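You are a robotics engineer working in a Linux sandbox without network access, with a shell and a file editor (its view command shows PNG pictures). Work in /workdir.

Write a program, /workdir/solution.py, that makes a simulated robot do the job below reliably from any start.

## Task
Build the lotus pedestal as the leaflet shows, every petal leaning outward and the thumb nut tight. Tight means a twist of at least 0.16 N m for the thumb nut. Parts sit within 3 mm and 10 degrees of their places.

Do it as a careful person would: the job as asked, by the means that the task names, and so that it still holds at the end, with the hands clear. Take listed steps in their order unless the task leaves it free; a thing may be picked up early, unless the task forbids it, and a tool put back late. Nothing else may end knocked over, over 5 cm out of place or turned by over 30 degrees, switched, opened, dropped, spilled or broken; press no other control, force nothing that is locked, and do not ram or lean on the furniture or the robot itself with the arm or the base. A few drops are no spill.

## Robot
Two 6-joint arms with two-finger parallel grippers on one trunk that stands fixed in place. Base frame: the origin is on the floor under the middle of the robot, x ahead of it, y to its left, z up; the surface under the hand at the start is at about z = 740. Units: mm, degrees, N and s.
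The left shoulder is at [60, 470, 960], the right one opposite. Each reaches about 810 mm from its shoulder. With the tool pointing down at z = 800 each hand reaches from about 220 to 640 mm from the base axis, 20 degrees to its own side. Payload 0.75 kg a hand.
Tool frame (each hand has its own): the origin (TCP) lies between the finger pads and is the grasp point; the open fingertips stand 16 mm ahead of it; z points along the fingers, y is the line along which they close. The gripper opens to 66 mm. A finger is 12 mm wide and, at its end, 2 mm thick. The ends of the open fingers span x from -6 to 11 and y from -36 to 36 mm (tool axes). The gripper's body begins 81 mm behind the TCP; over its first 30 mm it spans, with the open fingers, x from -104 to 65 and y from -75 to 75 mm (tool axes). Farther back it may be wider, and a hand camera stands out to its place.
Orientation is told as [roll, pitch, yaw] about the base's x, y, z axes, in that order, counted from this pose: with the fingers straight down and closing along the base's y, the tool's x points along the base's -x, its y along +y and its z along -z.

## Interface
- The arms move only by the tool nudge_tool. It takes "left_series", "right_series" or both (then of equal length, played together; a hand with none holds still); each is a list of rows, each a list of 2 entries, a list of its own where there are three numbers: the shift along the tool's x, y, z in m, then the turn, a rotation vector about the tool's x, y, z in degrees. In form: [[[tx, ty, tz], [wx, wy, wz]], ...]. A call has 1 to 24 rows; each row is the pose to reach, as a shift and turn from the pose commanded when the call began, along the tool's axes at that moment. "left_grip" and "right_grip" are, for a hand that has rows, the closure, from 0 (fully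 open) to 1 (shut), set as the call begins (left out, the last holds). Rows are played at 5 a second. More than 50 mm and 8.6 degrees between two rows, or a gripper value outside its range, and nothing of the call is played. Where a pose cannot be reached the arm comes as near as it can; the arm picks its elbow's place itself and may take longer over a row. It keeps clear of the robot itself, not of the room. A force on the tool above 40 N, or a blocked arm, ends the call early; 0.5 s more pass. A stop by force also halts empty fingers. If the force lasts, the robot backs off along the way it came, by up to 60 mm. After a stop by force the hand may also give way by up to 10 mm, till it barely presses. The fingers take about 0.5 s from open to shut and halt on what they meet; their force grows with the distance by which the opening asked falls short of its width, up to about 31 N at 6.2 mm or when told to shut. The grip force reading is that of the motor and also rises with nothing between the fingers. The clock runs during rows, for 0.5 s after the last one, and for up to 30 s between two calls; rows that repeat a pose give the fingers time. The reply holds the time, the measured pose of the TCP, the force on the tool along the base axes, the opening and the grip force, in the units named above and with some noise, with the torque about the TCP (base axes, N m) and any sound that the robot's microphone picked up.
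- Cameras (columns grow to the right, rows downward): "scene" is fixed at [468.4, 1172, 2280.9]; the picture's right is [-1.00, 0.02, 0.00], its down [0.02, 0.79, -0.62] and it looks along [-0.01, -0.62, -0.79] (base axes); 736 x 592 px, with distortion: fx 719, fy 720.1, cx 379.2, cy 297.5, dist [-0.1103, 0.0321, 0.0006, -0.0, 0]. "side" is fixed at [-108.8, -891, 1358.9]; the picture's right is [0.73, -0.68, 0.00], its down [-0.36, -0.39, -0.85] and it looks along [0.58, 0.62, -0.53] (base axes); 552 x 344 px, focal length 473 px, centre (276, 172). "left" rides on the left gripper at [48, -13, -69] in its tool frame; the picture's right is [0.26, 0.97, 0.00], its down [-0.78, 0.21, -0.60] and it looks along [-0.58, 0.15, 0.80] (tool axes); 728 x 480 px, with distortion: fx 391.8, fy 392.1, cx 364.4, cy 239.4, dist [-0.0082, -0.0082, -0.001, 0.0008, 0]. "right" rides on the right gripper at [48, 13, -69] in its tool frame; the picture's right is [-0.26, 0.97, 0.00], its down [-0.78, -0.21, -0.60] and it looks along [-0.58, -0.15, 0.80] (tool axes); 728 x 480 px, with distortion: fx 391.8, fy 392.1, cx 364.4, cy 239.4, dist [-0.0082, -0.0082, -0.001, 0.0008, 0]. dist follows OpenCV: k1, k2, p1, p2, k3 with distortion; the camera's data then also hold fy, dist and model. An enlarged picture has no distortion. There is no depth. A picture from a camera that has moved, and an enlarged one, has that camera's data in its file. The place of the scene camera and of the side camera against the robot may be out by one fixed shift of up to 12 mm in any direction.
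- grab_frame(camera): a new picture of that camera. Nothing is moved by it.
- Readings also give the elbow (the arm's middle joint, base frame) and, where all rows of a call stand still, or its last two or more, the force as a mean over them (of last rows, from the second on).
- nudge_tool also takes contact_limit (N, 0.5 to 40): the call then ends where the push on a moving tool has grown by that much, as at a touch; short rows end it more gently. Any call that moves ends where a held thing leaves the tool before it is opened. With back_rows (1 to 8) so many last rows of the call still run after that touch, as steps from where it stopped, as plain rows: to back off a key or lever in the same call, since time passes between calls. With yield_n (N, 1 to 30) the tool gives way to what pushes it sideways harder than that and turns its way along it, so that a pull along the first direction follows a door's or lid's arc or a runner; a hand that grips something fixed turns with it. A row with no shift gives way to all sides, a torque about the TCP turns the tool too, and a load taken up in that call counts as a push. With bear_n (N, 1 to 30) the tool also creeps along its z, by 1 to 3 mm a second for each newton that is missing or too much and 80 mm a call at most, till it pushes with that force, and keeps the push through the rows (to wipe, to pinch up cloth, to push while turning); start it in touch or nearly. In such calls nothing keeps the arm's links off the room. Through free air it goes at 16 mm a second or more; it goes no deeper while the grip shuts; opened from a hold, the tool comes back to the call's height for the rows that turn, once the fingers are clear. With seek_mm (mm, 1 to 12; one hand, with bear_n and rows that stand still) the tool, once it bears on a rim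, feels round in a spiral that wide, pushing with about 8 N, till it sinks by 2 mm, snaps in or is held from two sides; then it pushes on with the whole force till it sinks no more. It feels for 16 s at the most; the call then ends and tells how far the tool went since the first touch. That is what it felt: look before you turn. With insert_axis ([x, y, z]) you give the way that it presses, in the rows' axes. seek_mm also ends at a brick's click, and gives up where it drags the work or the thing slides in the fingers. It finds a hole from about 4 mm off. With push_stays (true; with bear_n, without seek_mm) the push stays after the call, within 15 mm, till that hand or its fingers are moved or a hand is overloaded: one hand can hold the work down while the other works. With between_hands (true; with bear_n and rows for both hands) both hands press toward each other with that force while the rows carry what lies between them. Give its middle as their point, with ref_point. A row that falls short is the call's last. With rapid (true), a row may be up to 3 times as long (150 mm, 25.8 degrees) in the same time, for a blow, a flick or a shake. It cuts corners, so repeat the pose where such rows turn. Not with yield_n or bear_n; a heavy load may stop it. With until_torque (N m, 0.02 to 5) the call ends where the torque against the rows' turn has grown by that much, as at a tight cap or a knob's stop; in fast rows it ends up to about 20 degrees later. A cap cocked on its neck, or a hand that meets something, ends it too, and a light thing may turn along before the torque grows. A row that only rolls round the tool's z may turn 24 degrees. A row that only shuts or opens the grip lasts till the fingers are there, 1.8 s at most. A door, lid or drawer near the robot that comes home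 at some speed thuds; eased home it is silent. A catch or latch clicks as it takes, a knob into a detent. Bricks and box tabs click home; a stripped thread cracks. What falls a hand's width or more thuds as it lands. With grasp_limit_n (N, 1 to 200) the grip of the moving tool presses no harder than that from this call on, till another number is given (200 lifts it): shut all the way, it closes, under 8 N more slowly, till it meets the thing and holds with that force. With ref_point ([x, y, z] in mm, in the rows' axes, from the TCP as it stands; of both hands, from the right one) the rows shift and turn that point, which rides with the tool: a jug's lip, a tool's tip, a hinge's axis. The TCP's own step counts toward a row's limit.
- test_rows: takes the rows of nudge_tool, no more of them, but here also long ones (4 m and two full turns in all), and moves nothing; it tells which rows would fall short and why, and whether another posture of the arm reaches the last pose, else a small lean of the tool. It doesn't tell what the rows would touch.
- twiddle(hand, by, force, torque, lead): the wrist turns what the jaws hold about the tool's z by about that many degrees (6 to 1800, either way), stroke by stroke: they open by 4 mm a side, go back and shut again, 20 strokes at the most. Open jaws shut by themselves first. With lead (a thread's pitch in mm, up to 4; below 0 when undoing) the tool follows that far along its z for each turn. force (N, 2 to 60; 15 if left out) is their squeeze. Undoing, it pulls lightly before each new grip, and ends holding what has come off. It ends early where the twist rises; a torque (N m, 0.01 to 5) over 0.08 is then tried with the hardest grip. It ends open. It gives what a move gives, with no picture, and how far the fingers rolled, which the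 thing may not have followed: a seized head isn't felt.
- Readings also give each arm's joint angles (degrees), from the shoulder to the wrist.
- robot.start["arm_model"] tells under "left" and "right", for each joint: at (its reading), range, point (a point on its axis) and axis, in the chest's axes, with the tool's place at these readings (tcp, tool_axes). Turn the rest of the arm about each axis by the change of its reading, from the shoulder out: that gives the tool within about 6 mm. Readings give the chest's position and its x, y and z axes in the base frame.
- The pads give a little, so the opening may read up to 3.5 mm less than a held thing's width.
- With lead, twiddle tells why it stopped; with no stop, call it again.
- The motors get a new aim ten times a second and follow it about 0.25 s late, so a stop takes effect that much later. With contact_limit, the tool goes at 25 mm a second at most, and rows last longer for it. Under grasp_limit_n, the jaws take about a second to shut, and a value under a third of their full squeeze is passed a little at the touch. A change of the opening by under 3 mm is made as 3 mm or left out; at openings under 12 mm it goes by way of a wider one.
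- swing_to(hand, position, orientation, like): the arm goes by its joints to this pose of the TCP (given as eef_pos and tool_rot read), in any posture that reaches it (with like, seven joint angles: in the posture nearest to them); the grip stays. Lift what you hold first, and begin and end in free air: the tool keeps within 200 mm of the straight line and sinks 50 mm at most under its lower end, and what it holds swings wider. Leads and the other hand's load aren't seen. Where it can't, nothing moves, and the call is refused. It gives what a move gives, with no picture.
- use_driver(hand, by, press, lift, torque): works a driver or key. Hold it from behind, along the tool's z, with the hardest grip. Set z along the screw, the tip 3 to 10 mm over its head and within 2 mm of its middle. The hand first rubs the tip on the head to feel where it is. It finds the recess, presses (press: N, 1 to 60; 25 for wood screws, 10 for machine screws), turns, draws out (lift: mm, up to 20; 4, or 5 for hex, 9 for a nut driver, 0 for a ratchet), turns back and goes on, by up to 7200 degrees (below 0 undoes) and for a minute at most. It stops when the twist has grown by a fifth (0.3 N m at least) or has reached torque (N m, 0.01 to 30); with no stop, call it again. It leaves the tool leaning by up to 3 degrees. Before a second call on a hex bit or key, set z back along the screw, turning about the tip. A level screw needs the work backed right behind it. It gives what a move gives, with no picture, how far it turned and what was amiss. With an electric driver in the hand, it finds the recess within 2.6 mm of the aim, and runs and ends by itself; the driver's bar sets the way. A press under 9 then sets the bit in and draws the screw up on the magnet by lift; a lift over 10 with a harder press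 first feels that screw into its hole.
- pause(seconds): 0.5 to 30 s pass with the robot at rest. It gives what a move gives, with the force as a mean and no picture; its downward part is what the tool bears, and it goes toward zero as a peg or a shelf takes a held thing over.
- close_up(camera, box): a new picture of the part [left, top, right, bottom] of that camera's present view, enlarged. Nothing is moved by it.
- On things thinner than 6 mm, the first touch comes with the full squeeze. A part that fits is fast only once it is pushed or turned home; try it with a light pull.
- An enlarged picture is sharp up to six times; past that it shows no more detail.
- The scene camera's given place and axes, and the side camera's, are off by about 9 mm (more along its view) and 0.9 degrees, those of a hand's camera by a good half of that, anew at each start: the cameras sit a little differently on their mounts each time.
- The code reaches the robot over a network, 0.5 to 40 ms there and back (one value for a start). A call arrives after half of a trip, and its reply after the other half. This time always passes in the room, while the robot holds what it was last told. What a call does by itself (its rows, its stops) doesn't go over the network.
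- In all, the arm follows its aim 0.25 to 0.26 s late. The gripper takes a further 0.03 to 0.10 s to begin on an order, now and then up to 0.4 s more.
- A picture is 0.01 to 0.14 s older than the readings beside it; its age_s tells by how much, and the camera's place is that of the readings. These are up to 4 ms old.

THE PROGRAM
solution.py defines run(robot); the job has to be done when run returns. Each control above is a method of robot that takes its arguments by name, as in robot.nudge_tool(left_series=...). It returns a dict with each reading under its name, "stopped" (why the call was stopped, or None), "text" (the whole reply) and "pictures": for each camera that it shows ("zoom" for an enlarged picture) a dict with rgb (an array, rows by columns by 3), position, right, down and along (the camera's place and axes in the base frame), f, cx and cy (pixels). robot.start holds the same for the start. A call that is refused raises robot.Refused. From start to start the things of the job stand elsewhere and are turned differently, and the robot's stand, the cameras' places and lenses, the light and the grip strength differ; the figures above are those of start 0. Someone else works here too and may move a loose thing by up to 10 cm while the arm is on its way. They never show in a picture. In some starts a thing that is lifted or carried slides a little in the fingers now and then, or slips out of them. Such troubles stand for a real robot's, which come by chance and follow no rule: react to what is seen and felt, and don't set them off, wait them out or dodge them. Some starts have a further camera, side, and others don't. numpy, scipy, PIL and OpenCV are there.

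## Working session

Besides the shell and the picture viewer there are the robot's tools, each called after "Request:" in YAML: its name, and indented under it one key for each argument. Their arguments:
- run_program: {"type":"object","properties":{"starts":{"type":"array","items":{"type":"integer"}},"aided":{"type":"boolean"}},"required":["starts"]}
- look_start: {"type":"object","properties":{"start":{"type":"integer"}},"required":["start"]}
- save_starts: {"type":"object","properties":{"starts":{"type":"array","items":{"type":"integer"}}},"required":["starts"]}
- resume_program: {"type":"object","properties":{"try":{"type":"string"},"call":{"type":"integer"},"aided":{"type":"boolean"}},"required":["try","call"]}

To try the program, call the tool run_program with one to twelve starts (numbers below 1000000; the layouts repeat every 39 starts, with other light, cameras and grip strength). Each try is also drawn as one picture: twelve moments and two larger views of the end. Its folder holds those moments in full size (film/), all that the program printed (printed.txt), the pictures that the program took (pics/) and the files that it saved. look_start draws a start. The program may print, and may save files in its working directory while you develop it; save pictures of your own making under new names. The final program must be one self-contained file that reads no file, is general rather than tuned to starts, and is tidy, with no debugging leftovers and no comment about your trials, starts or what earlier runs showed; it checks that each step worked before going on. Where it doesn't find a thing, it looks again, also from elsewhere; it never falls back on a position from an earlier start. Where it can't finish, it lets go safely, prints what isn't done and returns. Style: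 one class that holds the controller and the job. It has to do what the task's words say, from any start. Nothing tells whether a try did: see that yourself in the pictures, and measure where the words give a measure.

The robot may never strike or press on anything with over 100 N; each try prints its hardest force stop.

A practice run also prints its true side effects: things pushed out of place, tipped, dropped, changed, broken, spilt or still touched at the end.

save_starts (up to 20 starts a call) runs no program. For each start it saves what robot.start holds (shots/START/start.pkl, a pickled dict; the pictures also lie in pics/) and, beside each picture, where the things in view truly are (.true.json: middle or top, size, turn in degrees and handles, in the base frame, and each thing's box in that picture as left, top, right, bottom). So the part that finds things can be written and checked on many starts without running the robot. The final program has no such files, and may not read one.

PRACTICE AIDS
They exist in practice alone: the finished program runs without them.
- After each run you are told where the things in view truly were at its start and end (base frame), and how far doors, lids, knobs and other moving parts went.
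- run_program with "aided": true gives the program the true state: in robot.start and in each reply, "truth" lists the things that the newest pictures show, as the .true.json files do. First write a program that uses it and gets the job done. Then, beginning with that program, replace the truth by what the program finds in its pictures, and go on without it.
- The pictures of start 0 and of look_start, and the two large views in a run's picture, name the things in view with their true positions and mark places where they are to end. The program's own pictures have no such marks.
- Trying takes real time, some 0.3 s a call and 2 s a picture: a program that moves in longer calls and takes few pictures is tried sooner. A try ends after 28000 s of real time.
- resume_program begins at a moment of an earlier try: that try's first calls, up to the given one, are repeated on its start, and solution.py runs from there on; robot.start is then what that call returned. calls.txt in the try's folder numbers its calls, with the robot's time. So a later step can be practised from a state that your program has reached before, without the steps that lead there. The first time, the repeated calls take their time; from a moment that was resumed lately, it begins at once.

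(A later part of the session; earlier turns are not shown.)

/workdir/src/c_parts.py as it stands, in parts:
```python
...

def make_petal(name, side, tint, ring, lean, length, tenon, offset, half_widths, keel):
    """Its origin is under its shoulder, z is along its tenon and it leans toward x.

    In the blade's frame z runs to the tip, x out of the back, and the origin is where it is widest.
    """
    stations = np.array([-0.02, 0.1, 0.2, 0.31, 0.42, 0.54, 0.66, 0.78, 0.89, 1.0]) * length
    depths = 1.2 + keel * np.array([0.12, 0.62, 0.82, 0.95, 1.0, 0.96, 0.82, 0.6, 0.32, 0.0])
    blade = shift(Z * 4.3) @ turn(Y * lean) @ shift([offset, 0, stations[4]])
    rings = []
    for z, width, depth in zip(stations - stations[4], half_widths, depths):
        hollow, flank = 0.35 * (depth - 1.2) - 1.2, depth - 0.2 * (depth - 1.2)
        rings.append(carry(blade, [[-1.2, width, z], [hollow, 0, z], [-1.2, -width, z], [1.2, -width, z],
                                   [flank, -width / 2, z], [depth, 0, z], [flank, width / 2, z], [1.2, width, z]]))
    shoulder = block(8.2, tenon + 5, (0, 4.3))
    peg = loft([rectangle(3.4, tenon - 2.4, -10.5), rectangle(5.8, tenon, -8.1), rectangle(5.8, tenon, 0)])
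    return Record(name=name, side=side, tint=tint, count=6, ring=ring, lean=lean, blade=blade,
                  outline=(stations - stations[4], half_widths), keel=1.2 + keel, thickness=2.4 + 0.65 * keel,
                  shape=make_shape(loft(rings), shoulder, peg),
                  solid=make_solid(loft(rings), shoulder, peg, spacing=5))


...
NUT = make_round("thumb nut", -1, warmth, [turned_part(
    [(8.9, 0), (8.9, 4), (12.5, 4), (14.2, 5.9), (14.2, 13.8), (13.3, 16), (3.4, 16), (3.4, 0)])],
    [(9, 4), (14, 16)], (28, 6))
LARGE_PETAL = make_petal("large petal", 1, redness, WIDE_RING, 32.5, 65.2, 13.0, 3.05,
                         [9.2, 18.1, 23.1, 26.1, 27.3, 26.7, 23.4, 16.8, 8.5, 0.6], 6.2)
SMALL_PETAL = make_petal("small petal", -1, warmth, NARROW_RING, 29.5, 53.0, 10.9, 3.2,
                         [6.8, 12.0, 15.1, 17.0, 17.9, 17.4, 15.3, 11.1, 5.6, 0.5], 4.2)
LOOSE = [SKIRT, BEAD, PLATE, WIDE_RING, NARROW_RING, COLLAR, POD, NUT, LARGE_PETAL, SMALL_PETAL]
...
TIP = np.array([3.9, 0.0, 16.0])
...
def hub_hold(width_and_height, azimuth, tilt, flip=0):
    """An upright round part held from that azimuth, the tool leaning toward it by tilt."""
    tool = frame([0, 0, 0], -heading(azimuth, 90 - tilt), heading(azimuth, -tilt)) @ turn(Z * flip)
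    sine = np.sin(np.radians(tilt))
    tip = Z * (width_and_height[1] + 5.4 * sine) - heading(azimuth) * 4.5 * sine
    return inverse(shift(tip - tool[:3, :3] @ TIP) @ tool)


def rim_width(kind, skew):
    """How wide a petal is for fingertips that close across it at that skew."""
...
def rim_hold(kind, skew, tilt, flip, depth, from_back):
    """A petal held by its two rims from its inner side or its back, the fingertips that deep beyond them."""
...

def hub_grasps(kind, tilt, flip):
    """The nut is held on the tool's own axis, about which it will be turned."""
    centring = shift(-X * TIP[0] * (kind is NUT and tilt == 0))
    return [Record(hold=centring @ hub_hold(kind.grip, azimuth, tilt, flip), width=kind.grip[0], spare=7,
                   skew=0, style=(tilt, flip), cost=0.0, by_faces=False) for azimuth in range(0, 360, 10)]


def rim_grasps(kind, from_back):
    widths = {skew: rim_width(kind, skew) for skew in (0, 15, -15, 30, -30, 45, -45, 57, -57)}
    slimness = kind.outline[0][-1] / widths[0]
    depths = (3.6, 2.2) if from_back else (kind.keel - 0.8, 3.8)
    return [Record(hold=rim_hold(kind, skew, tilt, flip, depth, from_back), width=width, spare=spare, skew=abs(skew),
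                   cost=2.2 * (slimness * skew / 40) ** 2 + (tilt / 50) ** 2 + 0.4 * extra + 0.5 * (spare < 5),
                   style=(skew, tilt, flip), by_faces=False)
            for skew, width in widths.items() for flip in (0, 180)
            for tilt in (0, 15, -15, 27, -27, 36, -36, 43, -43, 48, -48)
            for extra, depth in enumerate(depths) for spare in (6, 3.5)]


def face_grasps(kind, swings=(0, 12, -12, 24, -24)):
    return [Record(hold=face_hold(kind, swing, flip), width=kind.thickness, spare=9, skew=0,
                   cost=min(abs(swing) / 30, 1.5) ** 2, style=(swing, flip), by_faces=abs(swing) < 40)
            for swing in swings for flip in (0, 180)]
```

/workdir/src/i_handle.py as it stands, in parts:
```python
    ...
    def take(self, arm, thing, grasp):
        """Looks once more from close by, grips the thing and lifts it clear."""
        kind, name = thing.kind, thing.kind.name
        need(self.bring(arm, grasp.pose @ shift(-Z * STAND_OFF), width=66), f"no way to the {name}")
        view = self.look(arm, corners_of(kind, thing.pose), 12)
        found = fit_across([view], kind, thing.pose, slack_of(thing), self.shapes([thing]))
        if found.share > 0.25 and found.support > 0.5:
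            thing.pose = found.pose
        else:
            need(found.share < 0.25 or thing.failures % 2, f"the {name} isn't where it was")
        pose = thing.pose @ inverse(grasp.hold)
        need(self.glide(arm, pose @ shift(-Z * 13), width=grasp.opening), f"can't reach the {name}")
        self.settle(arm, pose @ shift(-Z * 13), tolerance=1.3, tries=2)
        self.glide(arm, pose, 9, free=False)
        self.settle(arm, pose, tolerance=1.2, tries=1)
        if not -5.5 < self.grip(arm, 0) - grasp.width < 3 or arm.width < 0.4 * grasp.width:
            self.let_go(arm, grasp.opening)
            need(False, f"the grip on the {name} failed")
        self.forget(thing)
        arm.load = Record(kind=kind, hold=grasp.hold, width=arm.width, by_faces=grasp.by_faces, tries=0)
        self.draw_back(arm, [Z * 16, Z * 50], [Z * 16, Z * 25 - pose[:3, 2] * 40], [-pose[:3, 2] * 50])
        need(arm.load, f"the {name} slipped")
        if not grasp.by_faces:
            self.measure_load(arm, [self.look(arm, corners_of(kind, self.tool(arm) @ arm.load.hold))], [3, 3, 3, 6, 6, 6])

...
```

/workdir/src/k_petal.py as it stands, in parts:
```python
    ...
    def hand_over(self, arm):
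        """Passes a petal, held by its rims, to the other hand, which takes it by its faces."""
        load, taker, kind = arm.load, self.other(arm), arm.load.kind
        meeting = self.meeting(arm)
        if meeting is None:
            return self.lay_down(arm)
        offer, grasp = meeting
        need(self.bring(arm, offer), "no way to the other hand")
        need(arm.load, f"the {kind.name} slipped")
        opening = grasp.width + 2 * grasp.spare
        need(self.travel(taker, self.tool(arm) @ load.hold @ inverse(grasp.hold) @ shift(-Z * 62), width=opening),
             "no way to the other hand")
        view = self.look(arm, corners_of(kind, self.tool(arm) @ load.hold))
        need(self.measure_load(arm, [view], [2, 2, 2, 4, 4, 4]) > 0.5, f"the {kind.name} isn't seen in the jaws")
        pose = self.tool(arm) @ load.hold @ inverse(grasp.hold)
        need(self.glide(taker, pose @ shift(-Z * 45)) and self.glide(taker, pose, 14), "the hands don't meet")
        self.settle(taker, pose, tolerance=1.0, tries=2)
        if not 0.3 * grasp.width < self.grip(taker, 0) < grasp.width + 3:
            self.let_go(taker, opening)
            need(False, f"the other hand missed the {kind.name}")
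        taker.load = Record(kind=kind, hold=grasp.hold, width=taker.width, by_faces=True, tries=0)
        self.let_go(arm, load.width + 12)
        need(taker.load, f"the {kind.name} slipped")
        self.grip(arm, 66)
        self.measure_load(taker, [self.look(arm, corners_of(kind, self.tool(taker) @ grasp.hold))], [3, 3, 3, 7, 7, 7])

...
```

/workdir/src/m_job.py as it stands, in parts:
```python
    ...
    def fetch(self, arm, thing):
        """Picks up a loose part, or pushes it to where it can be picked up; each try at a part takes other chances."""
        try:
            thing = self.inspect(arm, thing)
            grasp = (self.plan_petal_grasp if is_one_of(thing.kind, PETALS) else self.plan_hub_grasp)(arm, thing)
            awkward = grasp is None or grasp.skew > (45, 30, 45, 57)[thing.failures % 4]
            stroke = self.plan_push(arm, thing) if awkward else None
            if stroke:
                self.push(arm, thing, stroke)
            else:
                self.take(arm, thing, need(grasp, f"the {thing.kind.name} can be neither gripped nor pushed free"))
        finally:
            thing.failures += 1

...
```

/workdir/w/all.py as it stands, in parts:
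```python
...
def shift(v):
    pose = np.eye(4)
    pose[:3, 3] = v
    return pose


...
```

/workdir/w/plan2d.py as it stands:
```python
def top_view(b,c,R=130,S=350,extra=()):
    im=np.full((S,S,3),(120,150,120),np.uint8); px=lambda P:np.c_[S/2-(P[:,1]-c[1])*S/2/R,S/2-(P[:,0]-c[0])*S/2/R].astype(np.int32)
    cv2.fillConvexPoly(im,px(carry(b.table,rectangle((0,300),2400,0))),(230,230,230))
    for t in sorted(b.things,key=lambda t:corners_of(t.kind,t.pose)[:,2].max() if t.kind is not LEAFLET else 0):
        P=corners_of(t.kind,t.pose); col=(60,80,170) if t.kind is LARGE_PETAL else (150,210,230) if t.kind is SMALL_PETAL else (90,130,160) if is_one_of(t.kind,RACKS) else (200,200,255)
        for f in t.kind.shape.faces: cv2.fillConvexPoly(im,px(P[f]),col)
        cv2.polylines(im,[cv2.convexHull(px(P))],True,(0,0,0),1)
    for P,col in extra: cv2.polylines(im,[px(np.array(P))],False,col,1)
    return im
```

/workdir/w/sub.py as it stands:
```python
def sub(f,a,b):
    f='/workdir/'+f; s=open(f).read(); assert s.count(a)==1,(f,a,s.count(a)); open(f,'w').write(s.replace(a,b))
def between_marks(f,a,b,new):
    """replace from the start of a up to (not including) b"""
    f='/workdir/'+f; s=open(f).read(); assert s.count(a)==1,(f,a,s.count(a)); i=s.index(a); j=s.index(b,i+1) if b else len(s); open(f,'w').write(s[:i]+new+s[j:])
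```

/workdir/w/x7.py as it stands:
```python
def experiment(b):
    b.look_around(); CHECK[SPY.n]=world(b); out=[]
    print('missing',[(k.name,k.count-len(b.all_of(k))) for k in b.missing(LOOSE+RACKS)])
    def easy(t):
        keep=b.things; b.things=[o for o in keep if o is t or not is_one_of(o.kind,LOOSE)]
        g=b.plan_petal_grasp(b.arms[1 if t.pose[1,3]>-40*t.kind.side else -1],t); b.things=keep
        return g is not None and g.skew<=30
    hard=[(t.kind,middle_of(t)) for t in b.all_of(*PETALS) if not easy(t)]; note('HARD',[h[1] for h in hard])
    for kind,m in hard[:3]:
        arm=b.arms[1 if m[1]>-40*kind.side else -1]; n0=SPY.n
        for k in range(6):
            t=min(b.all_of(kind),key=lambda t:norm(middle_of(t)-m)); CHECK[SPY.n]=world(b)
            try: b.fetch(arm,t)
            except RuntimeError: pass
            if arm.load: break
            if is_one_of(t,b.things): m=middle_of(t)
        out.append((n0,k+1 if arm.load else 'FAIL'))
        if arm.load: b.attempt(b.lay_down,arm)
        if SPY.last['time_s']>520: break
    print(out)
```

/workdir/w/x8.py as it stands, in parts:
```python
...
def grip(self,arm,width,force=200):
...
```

```bash
cd /workdir && cat src/d_zpush.py; cat /tmp/e7.py; cat w/dev.py | head -70
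```

```text
# ---------------------------------------------------------------- pushing things about
# Places in the plane are complex numbers here, and angles are in radians.

PUSHER = 6.0


def flat(points):
    return np.asarray(points) @ [1, 1j, 0]


def room_map(obstacles, origin, heights=(0,)):
    """A function that tells the least gap to the obstacles, at these heights over the origin, for tables of places."""
    ticks = np.arange(-110, 111) * 3.0
    cells = origin + np.stack(np.meshgrid(ticks, ticks, heights), -1).reshape(-1, 3)
    gaps = np.min([distances(*body, cells) for body in obstacles], axis=0).reshape(221, 221, -1).min(2).astype(np.float32)

    def room(places):
        index = np.ascontiguousarray((places - flat(origin)) / 3 + 110 + 110j, np.complex64)
        return cv2.remap(gaps, index[..., None].view(np.float32), None, cv2.INTER_LINEAR, None, cv2.BORDER_REPLICATE)
    return room


def give_way(middle, spin, point, normal, force, depth):
    """Where flat things end up when a force drives a point of theirs that deep along the normal."""
    lever = point - middle
    twist = (lever.conj() * force).imag / 16 ** 2
    amount = np.maximum(depth, 0) / np.maximum(((force + 1j * lever * twist) * normal.conj()).real, 0.5)
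    return middle + amount * force, spin + amount * twist


def sweeps(corners, yaw):
    """Rows of places along straight lines that run into these corners from all sides."""
    ways = np.exp(1j * np.radians(np.arange(0, 360, 15) + yaw))[:, None]
    local = (corners - corners.mean()) / ways
    asides = np.linspace(local.imag.min(1), local.imag.max(1), 13).T[..., None]
    beside = np.abs(local.imag[:, None] - asides) < PUSHER + 5
    starts = np.where(beside, local.real[:, None], 0).min(2, keepdims=True) - PUSHER - 7 + 1j * asides
    return (corners.mean() + (starts + np.arange(0, 184, 4)) * ways[..., None]).reshape(24 * 13, -1)


def pushed(thing, touched, room, tips, friction):
    """How a thing slides and turns before fingertips that pass through each row of places, and how hard it jams."""
    start, inward = flat(middle_of(thing)), np.exp(2j * np.pi * np.arange(36) / 36)[None]
    outline, bumper = (corners[(corners[:, None] * inward.conj()).real.argmin(0)][None] - start
                       for corners in (flat(corners_of(thing.kind, thing.pose)), touched))
    middle, spin = np.full((len(tips), 1), start), np.zeros((len(tips), 1))
    ways, stages = tips[:, 1:2] - tips[:, :1], []
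    slack = min(room(start + outline).min(), 0)
    for tip in tips.T[:, :, None]:
        for _ in range(3):
            turning = np.exp(1j * spin)
            depths = PUSHER + ((tip - middle - bumper * turning) * (inward * turning).conj()).real
            normal = inward[0, depths.argmin(1)][:, None] * turning
            force = normal * np.exp(1j * np.clip(np.angle(ways / normal), -friction, friction))
            middle, spin = give_way(middle, spin, tip + PUSHER * normal, normal, force, depths.min(1, keepdims=True))
            rim = middle + outline * np.exp(1j * spin)
            point = np.take_along_axis(rim, room(rim).argmin(1)[:, None], 1)
            normal = np.exp(1j * np.angle(sum(room(point + way) * way for way in (1, -1, 1j, -1j))))
            jam = slack - room(point)
            middle, spin = give_way(middle, spin, point, normal, normal, jam)
        stages.append((middle[:, 0], spin[:, 0], jam[:, 0]))
    middles, spins, jams = np.array(stages).transpose(1, 2, 0)
    return middles, spins.real, np.maximum.accumulate(jams.real, axis=1)


def ease_of_grip(thing, middles, spins, low, high, shoulder):
    """Roughly the gap that a hand has to grip a thing so moved, from maps of room for fingertips and palm."""
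    petal = is_one_of(thing.kind, PETALS)
    half = (max(thing.kind.outline[1]) if petal else thing.kind.grip[0] / 2) + 4
    ease = -np.inf
    for skew in (0, 0.45, -0.45) if petal else np.arange(6) * np.pi / 6:
        across = np.exp(1j * (np.angle(flat(thing.pose[:3, 1])) + spins + skew))
        for lean in across * np.array([0.6j, -0.6j, 0])[:, None, None]:
            gaps = [low(middles + lean * 15 + across * half * sign) for sign in (1, -1)]
            gaps += [(high(middles + lean * 85 + across * 75 * sign) - 22) / 2 for sign in (1, -1)]
            gaps += [(high(middles + lean * 200) - 45) / 3, (585 - abs(middles + lean * 200 - flat(shoulder))) / 3]
            ease = np.maximum(ease, np.minimum(np.min(gaps, axis=0), 20) - 5 * (petal and skew != 0))
    return ease


exec(open('/workdir/w/dev.py').read()); exec(open('/workdir/w/plan2d.py').read())
ims=[]
for r,n,c in (('025_start6',73,(752,313)),('025_start6',85,(755,290)),('025_start6',107,(758,-383)),('025_start6',173,(762,-295)),('025_start17',80,(655,-173)),('025_start17',80,(760,-350)),('025_start17',80,(752,451)),('024_start5',None,(780,369)),('024_start5',None,(770,-402)),('024_start0',None,(717,190)),('024_start0',None,(727,291)),('024_start7',None,(651,-361))):
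    if n is None: n=min(pickle.load(open(f'/workdir/runs/{r}/views.pkl','rb'))['checks'])
    b=offline(r,n); t=min(b.all_of(*PETALS),key=lambda t:norm(middle_of(t)[:2]-c)); arm=b.arms[1 if c[1]>0 else -1]
    b.things=[o for o in b.things if o is t or not is_one_of(o.kind,LOOSE) or o.pose[0,3]>t.pose[0,3]-40 and is_one_of(o.kind,PETALS)]
    extra=[]; P0=t.pose; g=b.plan_petal_grasp(arm,t); txt=f'{g and g.style}'
    for k in range(5):
        if g and g.skew<=30: break
        t0=time.time(); st=b.plan_push(arm,t); dt=time.time()-t0; t.failures+=1
        if st is None: txt+=' none'; continue
        m=shift(middle_of(t)); t.pose=moved(m,st.change)@inverse(m)@t.pose
        h=cv2.convexHull(corners_of(t.kind,t.pose)[:,:2].astype(np.float32))[:,0]; col=[(255,0,0),(0,0,255),(0,255,255),(255,0,255),(0,0,0)][k]; extra+=[(st.path,col),(np.r_[h,h[:1]],col),(circle(6,0,9)+st.path[0],col)]
        g=b.plan_petal_grasp(arm,t); txt+=f' | {dt:.1f}s w{st.worth:.0f} {g and g.style}'
    t.pose=P0; print(r,n,txt)
    ims.append(label(top_view(b,c,extra=extra),f'{r[9:]}:{n}',sc=.5))
sheet('/tmp/m.png',ims,4)
import sys,json,pickle,glob,time,os
for f in sorted(glob.glob('/workdir/src/[a-z]_*.py')): pass
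exec(compile(''.join(open(f).read() for f in sorted(glob.glob('/workdir/src/[a-z]_*.py'))),'/workdir/w/all.py','exec'))
open('/workdir/w/all.py','w').write(''.join(open(f).read() for f in sorted(glob.glob('/workdir/src/[a-z]_*.py'))))
exec(open('/workdir/w/draw.py').read())
def loadview(path):
    j=json.load(open(path[:-4]+'.json')); j['rgb']=cv2.imread(path)[:,:,::-1].copy()
    v=make_view(j); v.path=path
    return v
def runpics(d):
    L=pickle.load(open(d+'/log.pkl','rb')); ps=[p for p in sorted(glob.glob(d+'/pics/*.png'),key=lambda p:int(os.path.basename(p).split('_')[0])) if '/000_' not in p]
    out=[]; st={}; ps=ps[len(ps)-sum('left_eef_pos' not in r for r in L):]
    for r in L:
        if 'left_eef_pos' in r: st=r
        else: out.append((r,ps[len(out)],st))
    return out
def fitdims(make,par,sig,items,tint=None,rounds=(10,6,4,4,3),slack=(8,8,8,3,3,5),extra=None):
    """joint fit of shape parameters and poses; items=[view,pose,others]"""
    par=np.array(par,float); p0=par.copy(); sig=np.array(sig,float); n=len(par)
    E=[it[1].copy() for it in items]
    for reach in rounds:
        D=[]; cache={}
        for it in items:
            v,pose,oth=it[:3]; key=tuple(it[3:])
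            if key not in cache:
                S=make(par,*key); cache[key]=S,[(make(par+np.eye(n)[k]*0.01,*key).points-S.points)/0.01 for k in range(n)]
            S,dV=cache[key]
            m=edge_points(v,S,pose,oth,most=600); e,t=m.edges,m.part
            if len(t)<3: D.append((np.zeros((1,4)),np.zeros((1,4)),np.zeros((1,6)),np.zeros((1,n)))); continue
            off,w=edges_across(v,m,reach,tint); J=pixel_rates(v,m,pose[:3,3])
            Jp=np.array([(((d[e[:,0]]*(1-t)+d[e[:,1]]*t)@pose[:3,:3].T)*J[:,:3]).sum(1) for d in dV]).T
            D.append((off,w,J,Jp))
        x=np.zeros(n+6*len(items))
        for sg in np.geomspace(reach/2,max(reach/6,0.7),7):
            H=np.zeros((len(x),len(x))); g=np.zeros(len(x)); sup=[]
            H[:n,:n]=np.diag(1/sig**2); g[:n]=-(par+x[:n]-p0)/sig**2
            if extra is not None:
                r0=extra(par+x[:n]); A=np.array([(extra(par+x[:n]+np.eye(n)[k]*0.01)-r0)/0.01 for k in range(n)]).T
                H[:n,:n]+=A.T@A; g[:n]-=A.T@r0
            for i,(off,w,J,Jp) in enumerate(D):
                idx=np.r_[0:n,n+6*i:n+6*i+6]; A=np.c_[Jp,J]
                miss=off-(A@x[idx])[:,None]; b=w*np.exp(-.5*(miss/sg)**2); sup.append((np.minimum(2*w,1)*np.exp(-.5*(miss/1.2)**2)).max(1).mean()); b/=b.sum(1,keepdims=True)+0.15
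                tr=0.3/max(sg,1)**2
                H[np.ix_(idx,idx)]+=tr*(A.T*b.sum(1))@A; g[idx]+=tr*A.T@(b*miss).sum(1)
                k=idx[n:]; P=1/np.array(slack,float)**2; H[k,k]+=P; g[k]-=P*(step_between(E[i],items[i][1])+x[k])
            x+=np.linalg.solve(H,g)
        par+=x[:n]
        for i,it in enumerate(items): it[1]=moved(it[1],x[n+6*i:n+6*i+6])
    return par,np.sqrt(np.diag(np.linalg.inv(H))[:n]),np.array(sup)
def runviews(d,tag=None):
    D=pickle.load(open(d+'/views.pkl','rb')); byn={r['n']:p for r,p,st in runpics(d)}; out=[]
    for V in D['views']:
        if tag and V['tag']!=tag and not (isinstance(tag,tuple) and V['tag'] in tag): continue
        v=loadview(byn[V['n']]); v.pose=V['pose']; v.n=V['n']; v.side=V['side']; v.V=V; v.read=V['read']
        v.covers=[(FINGER_COVERS[sg],V['tools'][s]@shift(Y*sg*V['widths'][s]/2)) for s in (v.side,-v.side) for sg in (1,-1)]+[(PALM_COVERS[-v.side],V['tools'][-v.side])]
        out.append(v)
    return out
def ortho(views,z=740,x=(150,850),y=(-800,800),res=1.0):
    xs=np.arange(x[1],x[0],-res); ys=np.arange(y[1],y[0],-res); G=np.dstack([*np.meshgrid(xs,ys,indexing='ij'),np.full((len(xs),len(ys)),z)])
    out=np.zeros(G.shape,np.uint8); best=np.full(G.shape[:2],-1.0)
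    for v in views:
        p=project(v,G); m=np.full(v.size[::-1],255,np.uint8)
        for s,P in v.covers[:2]: cv2.fillConvexPoly(m,cv2.convexHull(np.clip(project(v,carry(P,s.points)),-5000,5000).astype(np.int32)),0)
        ok=cv2.remap(m,p.astype(np.float32),None,0)>0; d=v.pose[:3,3]-G; q=d[...,2]/np.linalg.norm(d,axis=2)*ok
        im=cv2.remap(bgr(v),p.astype(np.float32),None,1); k=(q>best)&ok; out[k]=im[k]; best[k]=q[k]
    for yy in range(y[0],y[1],100): cv2.line(out,(int((y[1]-yy)/res),0),(int((y[1]-yy)/res),8),(0,255,255)); cv2.putText(out,str(yy),(int((y[1]-yy)/res),20),0,.4,(0,255,255))
    for xx in range(x[0]+50,x[1],100): cv2.line(out,(0,int((x[1]-xx)/res)),(8,int((x[1]-xx)/res)),(0,255,255)); cv2.putText(out,str(xx),(10,int((x[1]-xx)/res)),0,.4,(0,255,255))
    return out
KINDS={k.name:k for k in [BASE,LEAFLET,*RACKS,*LOOSE]}
def restore(b,W):
```

```bash
cd /workdir && cat w/sub.py && grep -n "skew" src/*.py | grep -v c_parts && cat > /tmp/ed.py <<'EOF'
exec(open('/workdir/w/sub.py').read())
f='src/c_parts.py'
sub(f,'def make_petal(name, side, tint, ring, lean, length, tenon, offset, half_widths, keel):','def make_petal(name, side, tint, ring, lean, length, tenon, offset, half_widths, keel, risks):')
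sub(f,'''    In the blade's frame z runs to the tip, x out of the back, and the origin is where it is widest.
    """''','''    In the blade's frame z runs to the tip, x out of the back, and the origin is where it is widest.
    risks tells, for each skew of the jaws across its rims, how likely they are to squeeze it out.
    """''')
sub(f,'count=6, ring=ring, lean=lean, blade=blade,','count=6, ring=ring, lean=lean, blade=blade, risks=risks,')
sub(f,'16.8, 8.5, 0.6], 6.2)','16.8, 8.5, 0.6], 6.2,\n                         {0: 0.0, 15: 0.2, 30: 0.5, 45: 1.4, 57: 2.6})')
sub(f,'11.1, 5.6, 0.5], 4.2)','11.1, 5.6, 0.5], 4.2,\n                         {0: 0.0, 15: 0.5, 30: 0.3, 45: 2.6})')
between_marks(f,'def hub_grasps','\0' if 0 else 'def face_grasps','''def hub_grasps(kind, tilt, flip):
    """The nut is held on the tool's own axis, about which it will be turned."""
    centring = shift(-X * TIP[0] * (kind is NUT and tilt == 0))
    return [Record(hold=centring @ hub_hold(kind.grip, azimuth, tilt, flip), width=kind.grip[0], spare=7, force=200,
                   least=kind.grip[0] - 5.5, risk=0.0, style=(tilt, flip), cost=0.0, by_faces=False)
            for azimuth in range(0, 360, 10)]


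def rim_grasps(kind, from_back):
    """The rims are gripped lightly, since they don't lie square to the jaws."""
    widths = {skew * sign: rim_width(kind, skew) for skew in kind.risks for sign in (1, -1)}
    depths = (3.6, 2.2) if from_back else (kind.keel - 0.8, 3.8)
    return [Record(hold=rim_hold(kind, skew, tilt, flip, depth, from_back), width=width, spare=spare, force=8,
                   least=0.65 * width, risk=kind.risks[abs(skew)], style=(skew, tilt, flip), by_faces=False,
                   cost=kind.risks[abs(skew)] + (tilt / 50) ** 2 + 0.4 * extra + 0.5 * (spare < 5))
            for skew, width in widths.items() for flip in (0, 180)
            for tilt in (0, 15, -15, 27, -27, 36, -36, 43, -43, 48, -48)
            for extra, depth in enumerate(depths) for spare in (6, 3.5)]


''')
sub(f,'''width=kind.thickness, spare=9, skew=0,
                   cost=min(abs(swing) / 30, 1.5) ** 2, style=(swing, flip), by_faces=abs(swing) < 40)''','''width=kind.thickness, spare=9, force=200,
                   least=0.4 * kind.thickness, risk=0.0, style=(swing, flip), by_faces=abs(swing) < 40,
                   cost=min(abs(swing) / 30, 1.5) ** 2)''')
sub('src/i_handle.py','if not -5.5 < self.grip(arm, 0) - grasp.width < 3 or arm.width < 0.4 * grasp.width:','if not grasp.least < self.grip(arm, 0, grasp.force) < grasp.width + 3:')
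sub('src/m_job.py','grasp.skew > (45, 30, 45, 57)[thing.failures % 4]','grasp.risk > (1.5, 1, 1.5, 3)[thing.failures % 4]')
sub('src/k_petal.py','if not 0.3 * grasp.width < self.grip(taker, 0) < grasp.width + 3:','if not grasp.least < self.grip(taker, 0) < grasp.width + 3:')
sub('src/d_zpush.py','(0, 0.45, -0.45)','(0, 0.5, -0.5)')
sub('src/d_zpush.py','- 5 * (petal and skew != 0)','- 3 * (petal and skew != 0)')
EOF
python3 /tmp/ed.py && sed -n '/^def hub_grasps/,$p' src/c_parts.py | head -30 && sed -i 's/g.skew<=30/g.risk<1/' /tmp/e7.py w/x7.py && sed -i '1s/.*/PATIENCE=10; TIME_LIMIT=2100/' w/x6.py && bash w/build.sh w/x6.py && grep -n "grip(.*0)" src/*.py; grep -h "grip.* -> " runs/024_*/log.txt | awk '{v=$NF; if (v<8 && v>0.5) print int(v*2)/2}' | sort -n | uniq -c
```

```text
def sub(f,a,b):
    f='/workdir/'+f; s=open(f).read(); assert s.count(a)==1,(f,a,s.count(a)); open(f,'w').write(s.replace(a,b))
def between_marks(f,a,b,new):
    """replace from the start of a up to (not including) b"""
    f='/workdir/'+f; s=open(f).read(); assert s.count(a)==1,(f,a,s.count(a)); i=s.index(a); j=s.index(b,i+1) if b else len(s); open(f,'w').write(s[:i]+new+s[j:])
src/d_zpush.py:71:    for skew in (0, 0.45, -0.45) if petal else np.arange(6) * np.pi / 6:
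src/d_zpush.py:72:        across = np.exp(1j * (np.angle(flat(thing.pose[:3, 1])) + spins + skew))
src/d_zpush.py:77:            ease = np.maximum(ease, np.minimum(np.min(gaps, axis=0), 20) - 5 * (petal and skew != 0))
src/m_job.py:21:            awkward = grasp is None or grasp.skew > (45, 30, 45, 57)[thing.failures % 4]
def hub_grasps(kind, tilt, flip):
    """The nut is held on the tool's own axis, about which it will be turned."""
    centring = shift(-X * TIP[0] * (kind is NUT and tilt == 0))
    return [Record(hold=centring @ hub_hold(kind.grip, azimuth, tilt, flip), width=kind.grip[0], spare=7, force=200,
                   least=kind.grip[0] - 5.5, risk=0.0, style=(tilt, flip), cost=0.0, by_faces=False)
            for azimuth in range(0, 360, 10)]


def rim_grasps(kind, from_back):
    """The rims are gripped lightly, since they don't lie square to the jaws."""
    widths = {skew * sign: rim_width(kind, skew) for skew in kind.risks for sign in (1, -1)}
    depths = (3.6, 2.2) if from_back else (kind.keel - 0.8, 3.8)
    return [Record(hold=rim_hold(kind, skew, tilt, flip, depth, from_back), width=width, spare=spare, force=8,
                   least=0.65 * width, risk=kind.risks[abs(skew)], style=(skew, tilt, flip), by_faces=False,
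                   cost=kind.risks[abs(skew)] + (tilt / 50) ** 2 + 0.4 * extra + 0.5 * (spare < 5))
            for skew, width in widths.items() for flip in (0, 180)
            for tilt in (0, 15, -15, 27, -27, 36, -36, 43, -43, 48, -48)
            for extra, depth in enumerate(depths) for spare in (6, 3.5)]


def face_grasps(kind, swings=(0, 12, -12, 24, -24)):
    return [Record(hold=face_hold(kind, swing, flip), width=kind.thickness, spare=9, force=200,
                   least=0.4 * kind.thickness, risk=0.0, style=(swing, flip), by_faces=abs(swing) < 40,
                   cost=min(abs(swing) / 30, 1.5) ** 2)
            for swing in swings for flip in (0, 180)]
src/f_control.py:167:    def grip(self, arm, width, force=200):
src/j_stack.py:201:        if not -5 < self.grip(arm, 0) - width < 3.5:
src/k_petal.py:101:        if not grasp.least < self.grip(taker, 0) < grasp.width + 3:
src/l_nut.py:100:            if self.grip(arm, 0) < 12 and not nut.seen:
     28 5
     40 5.5
      3 6
```

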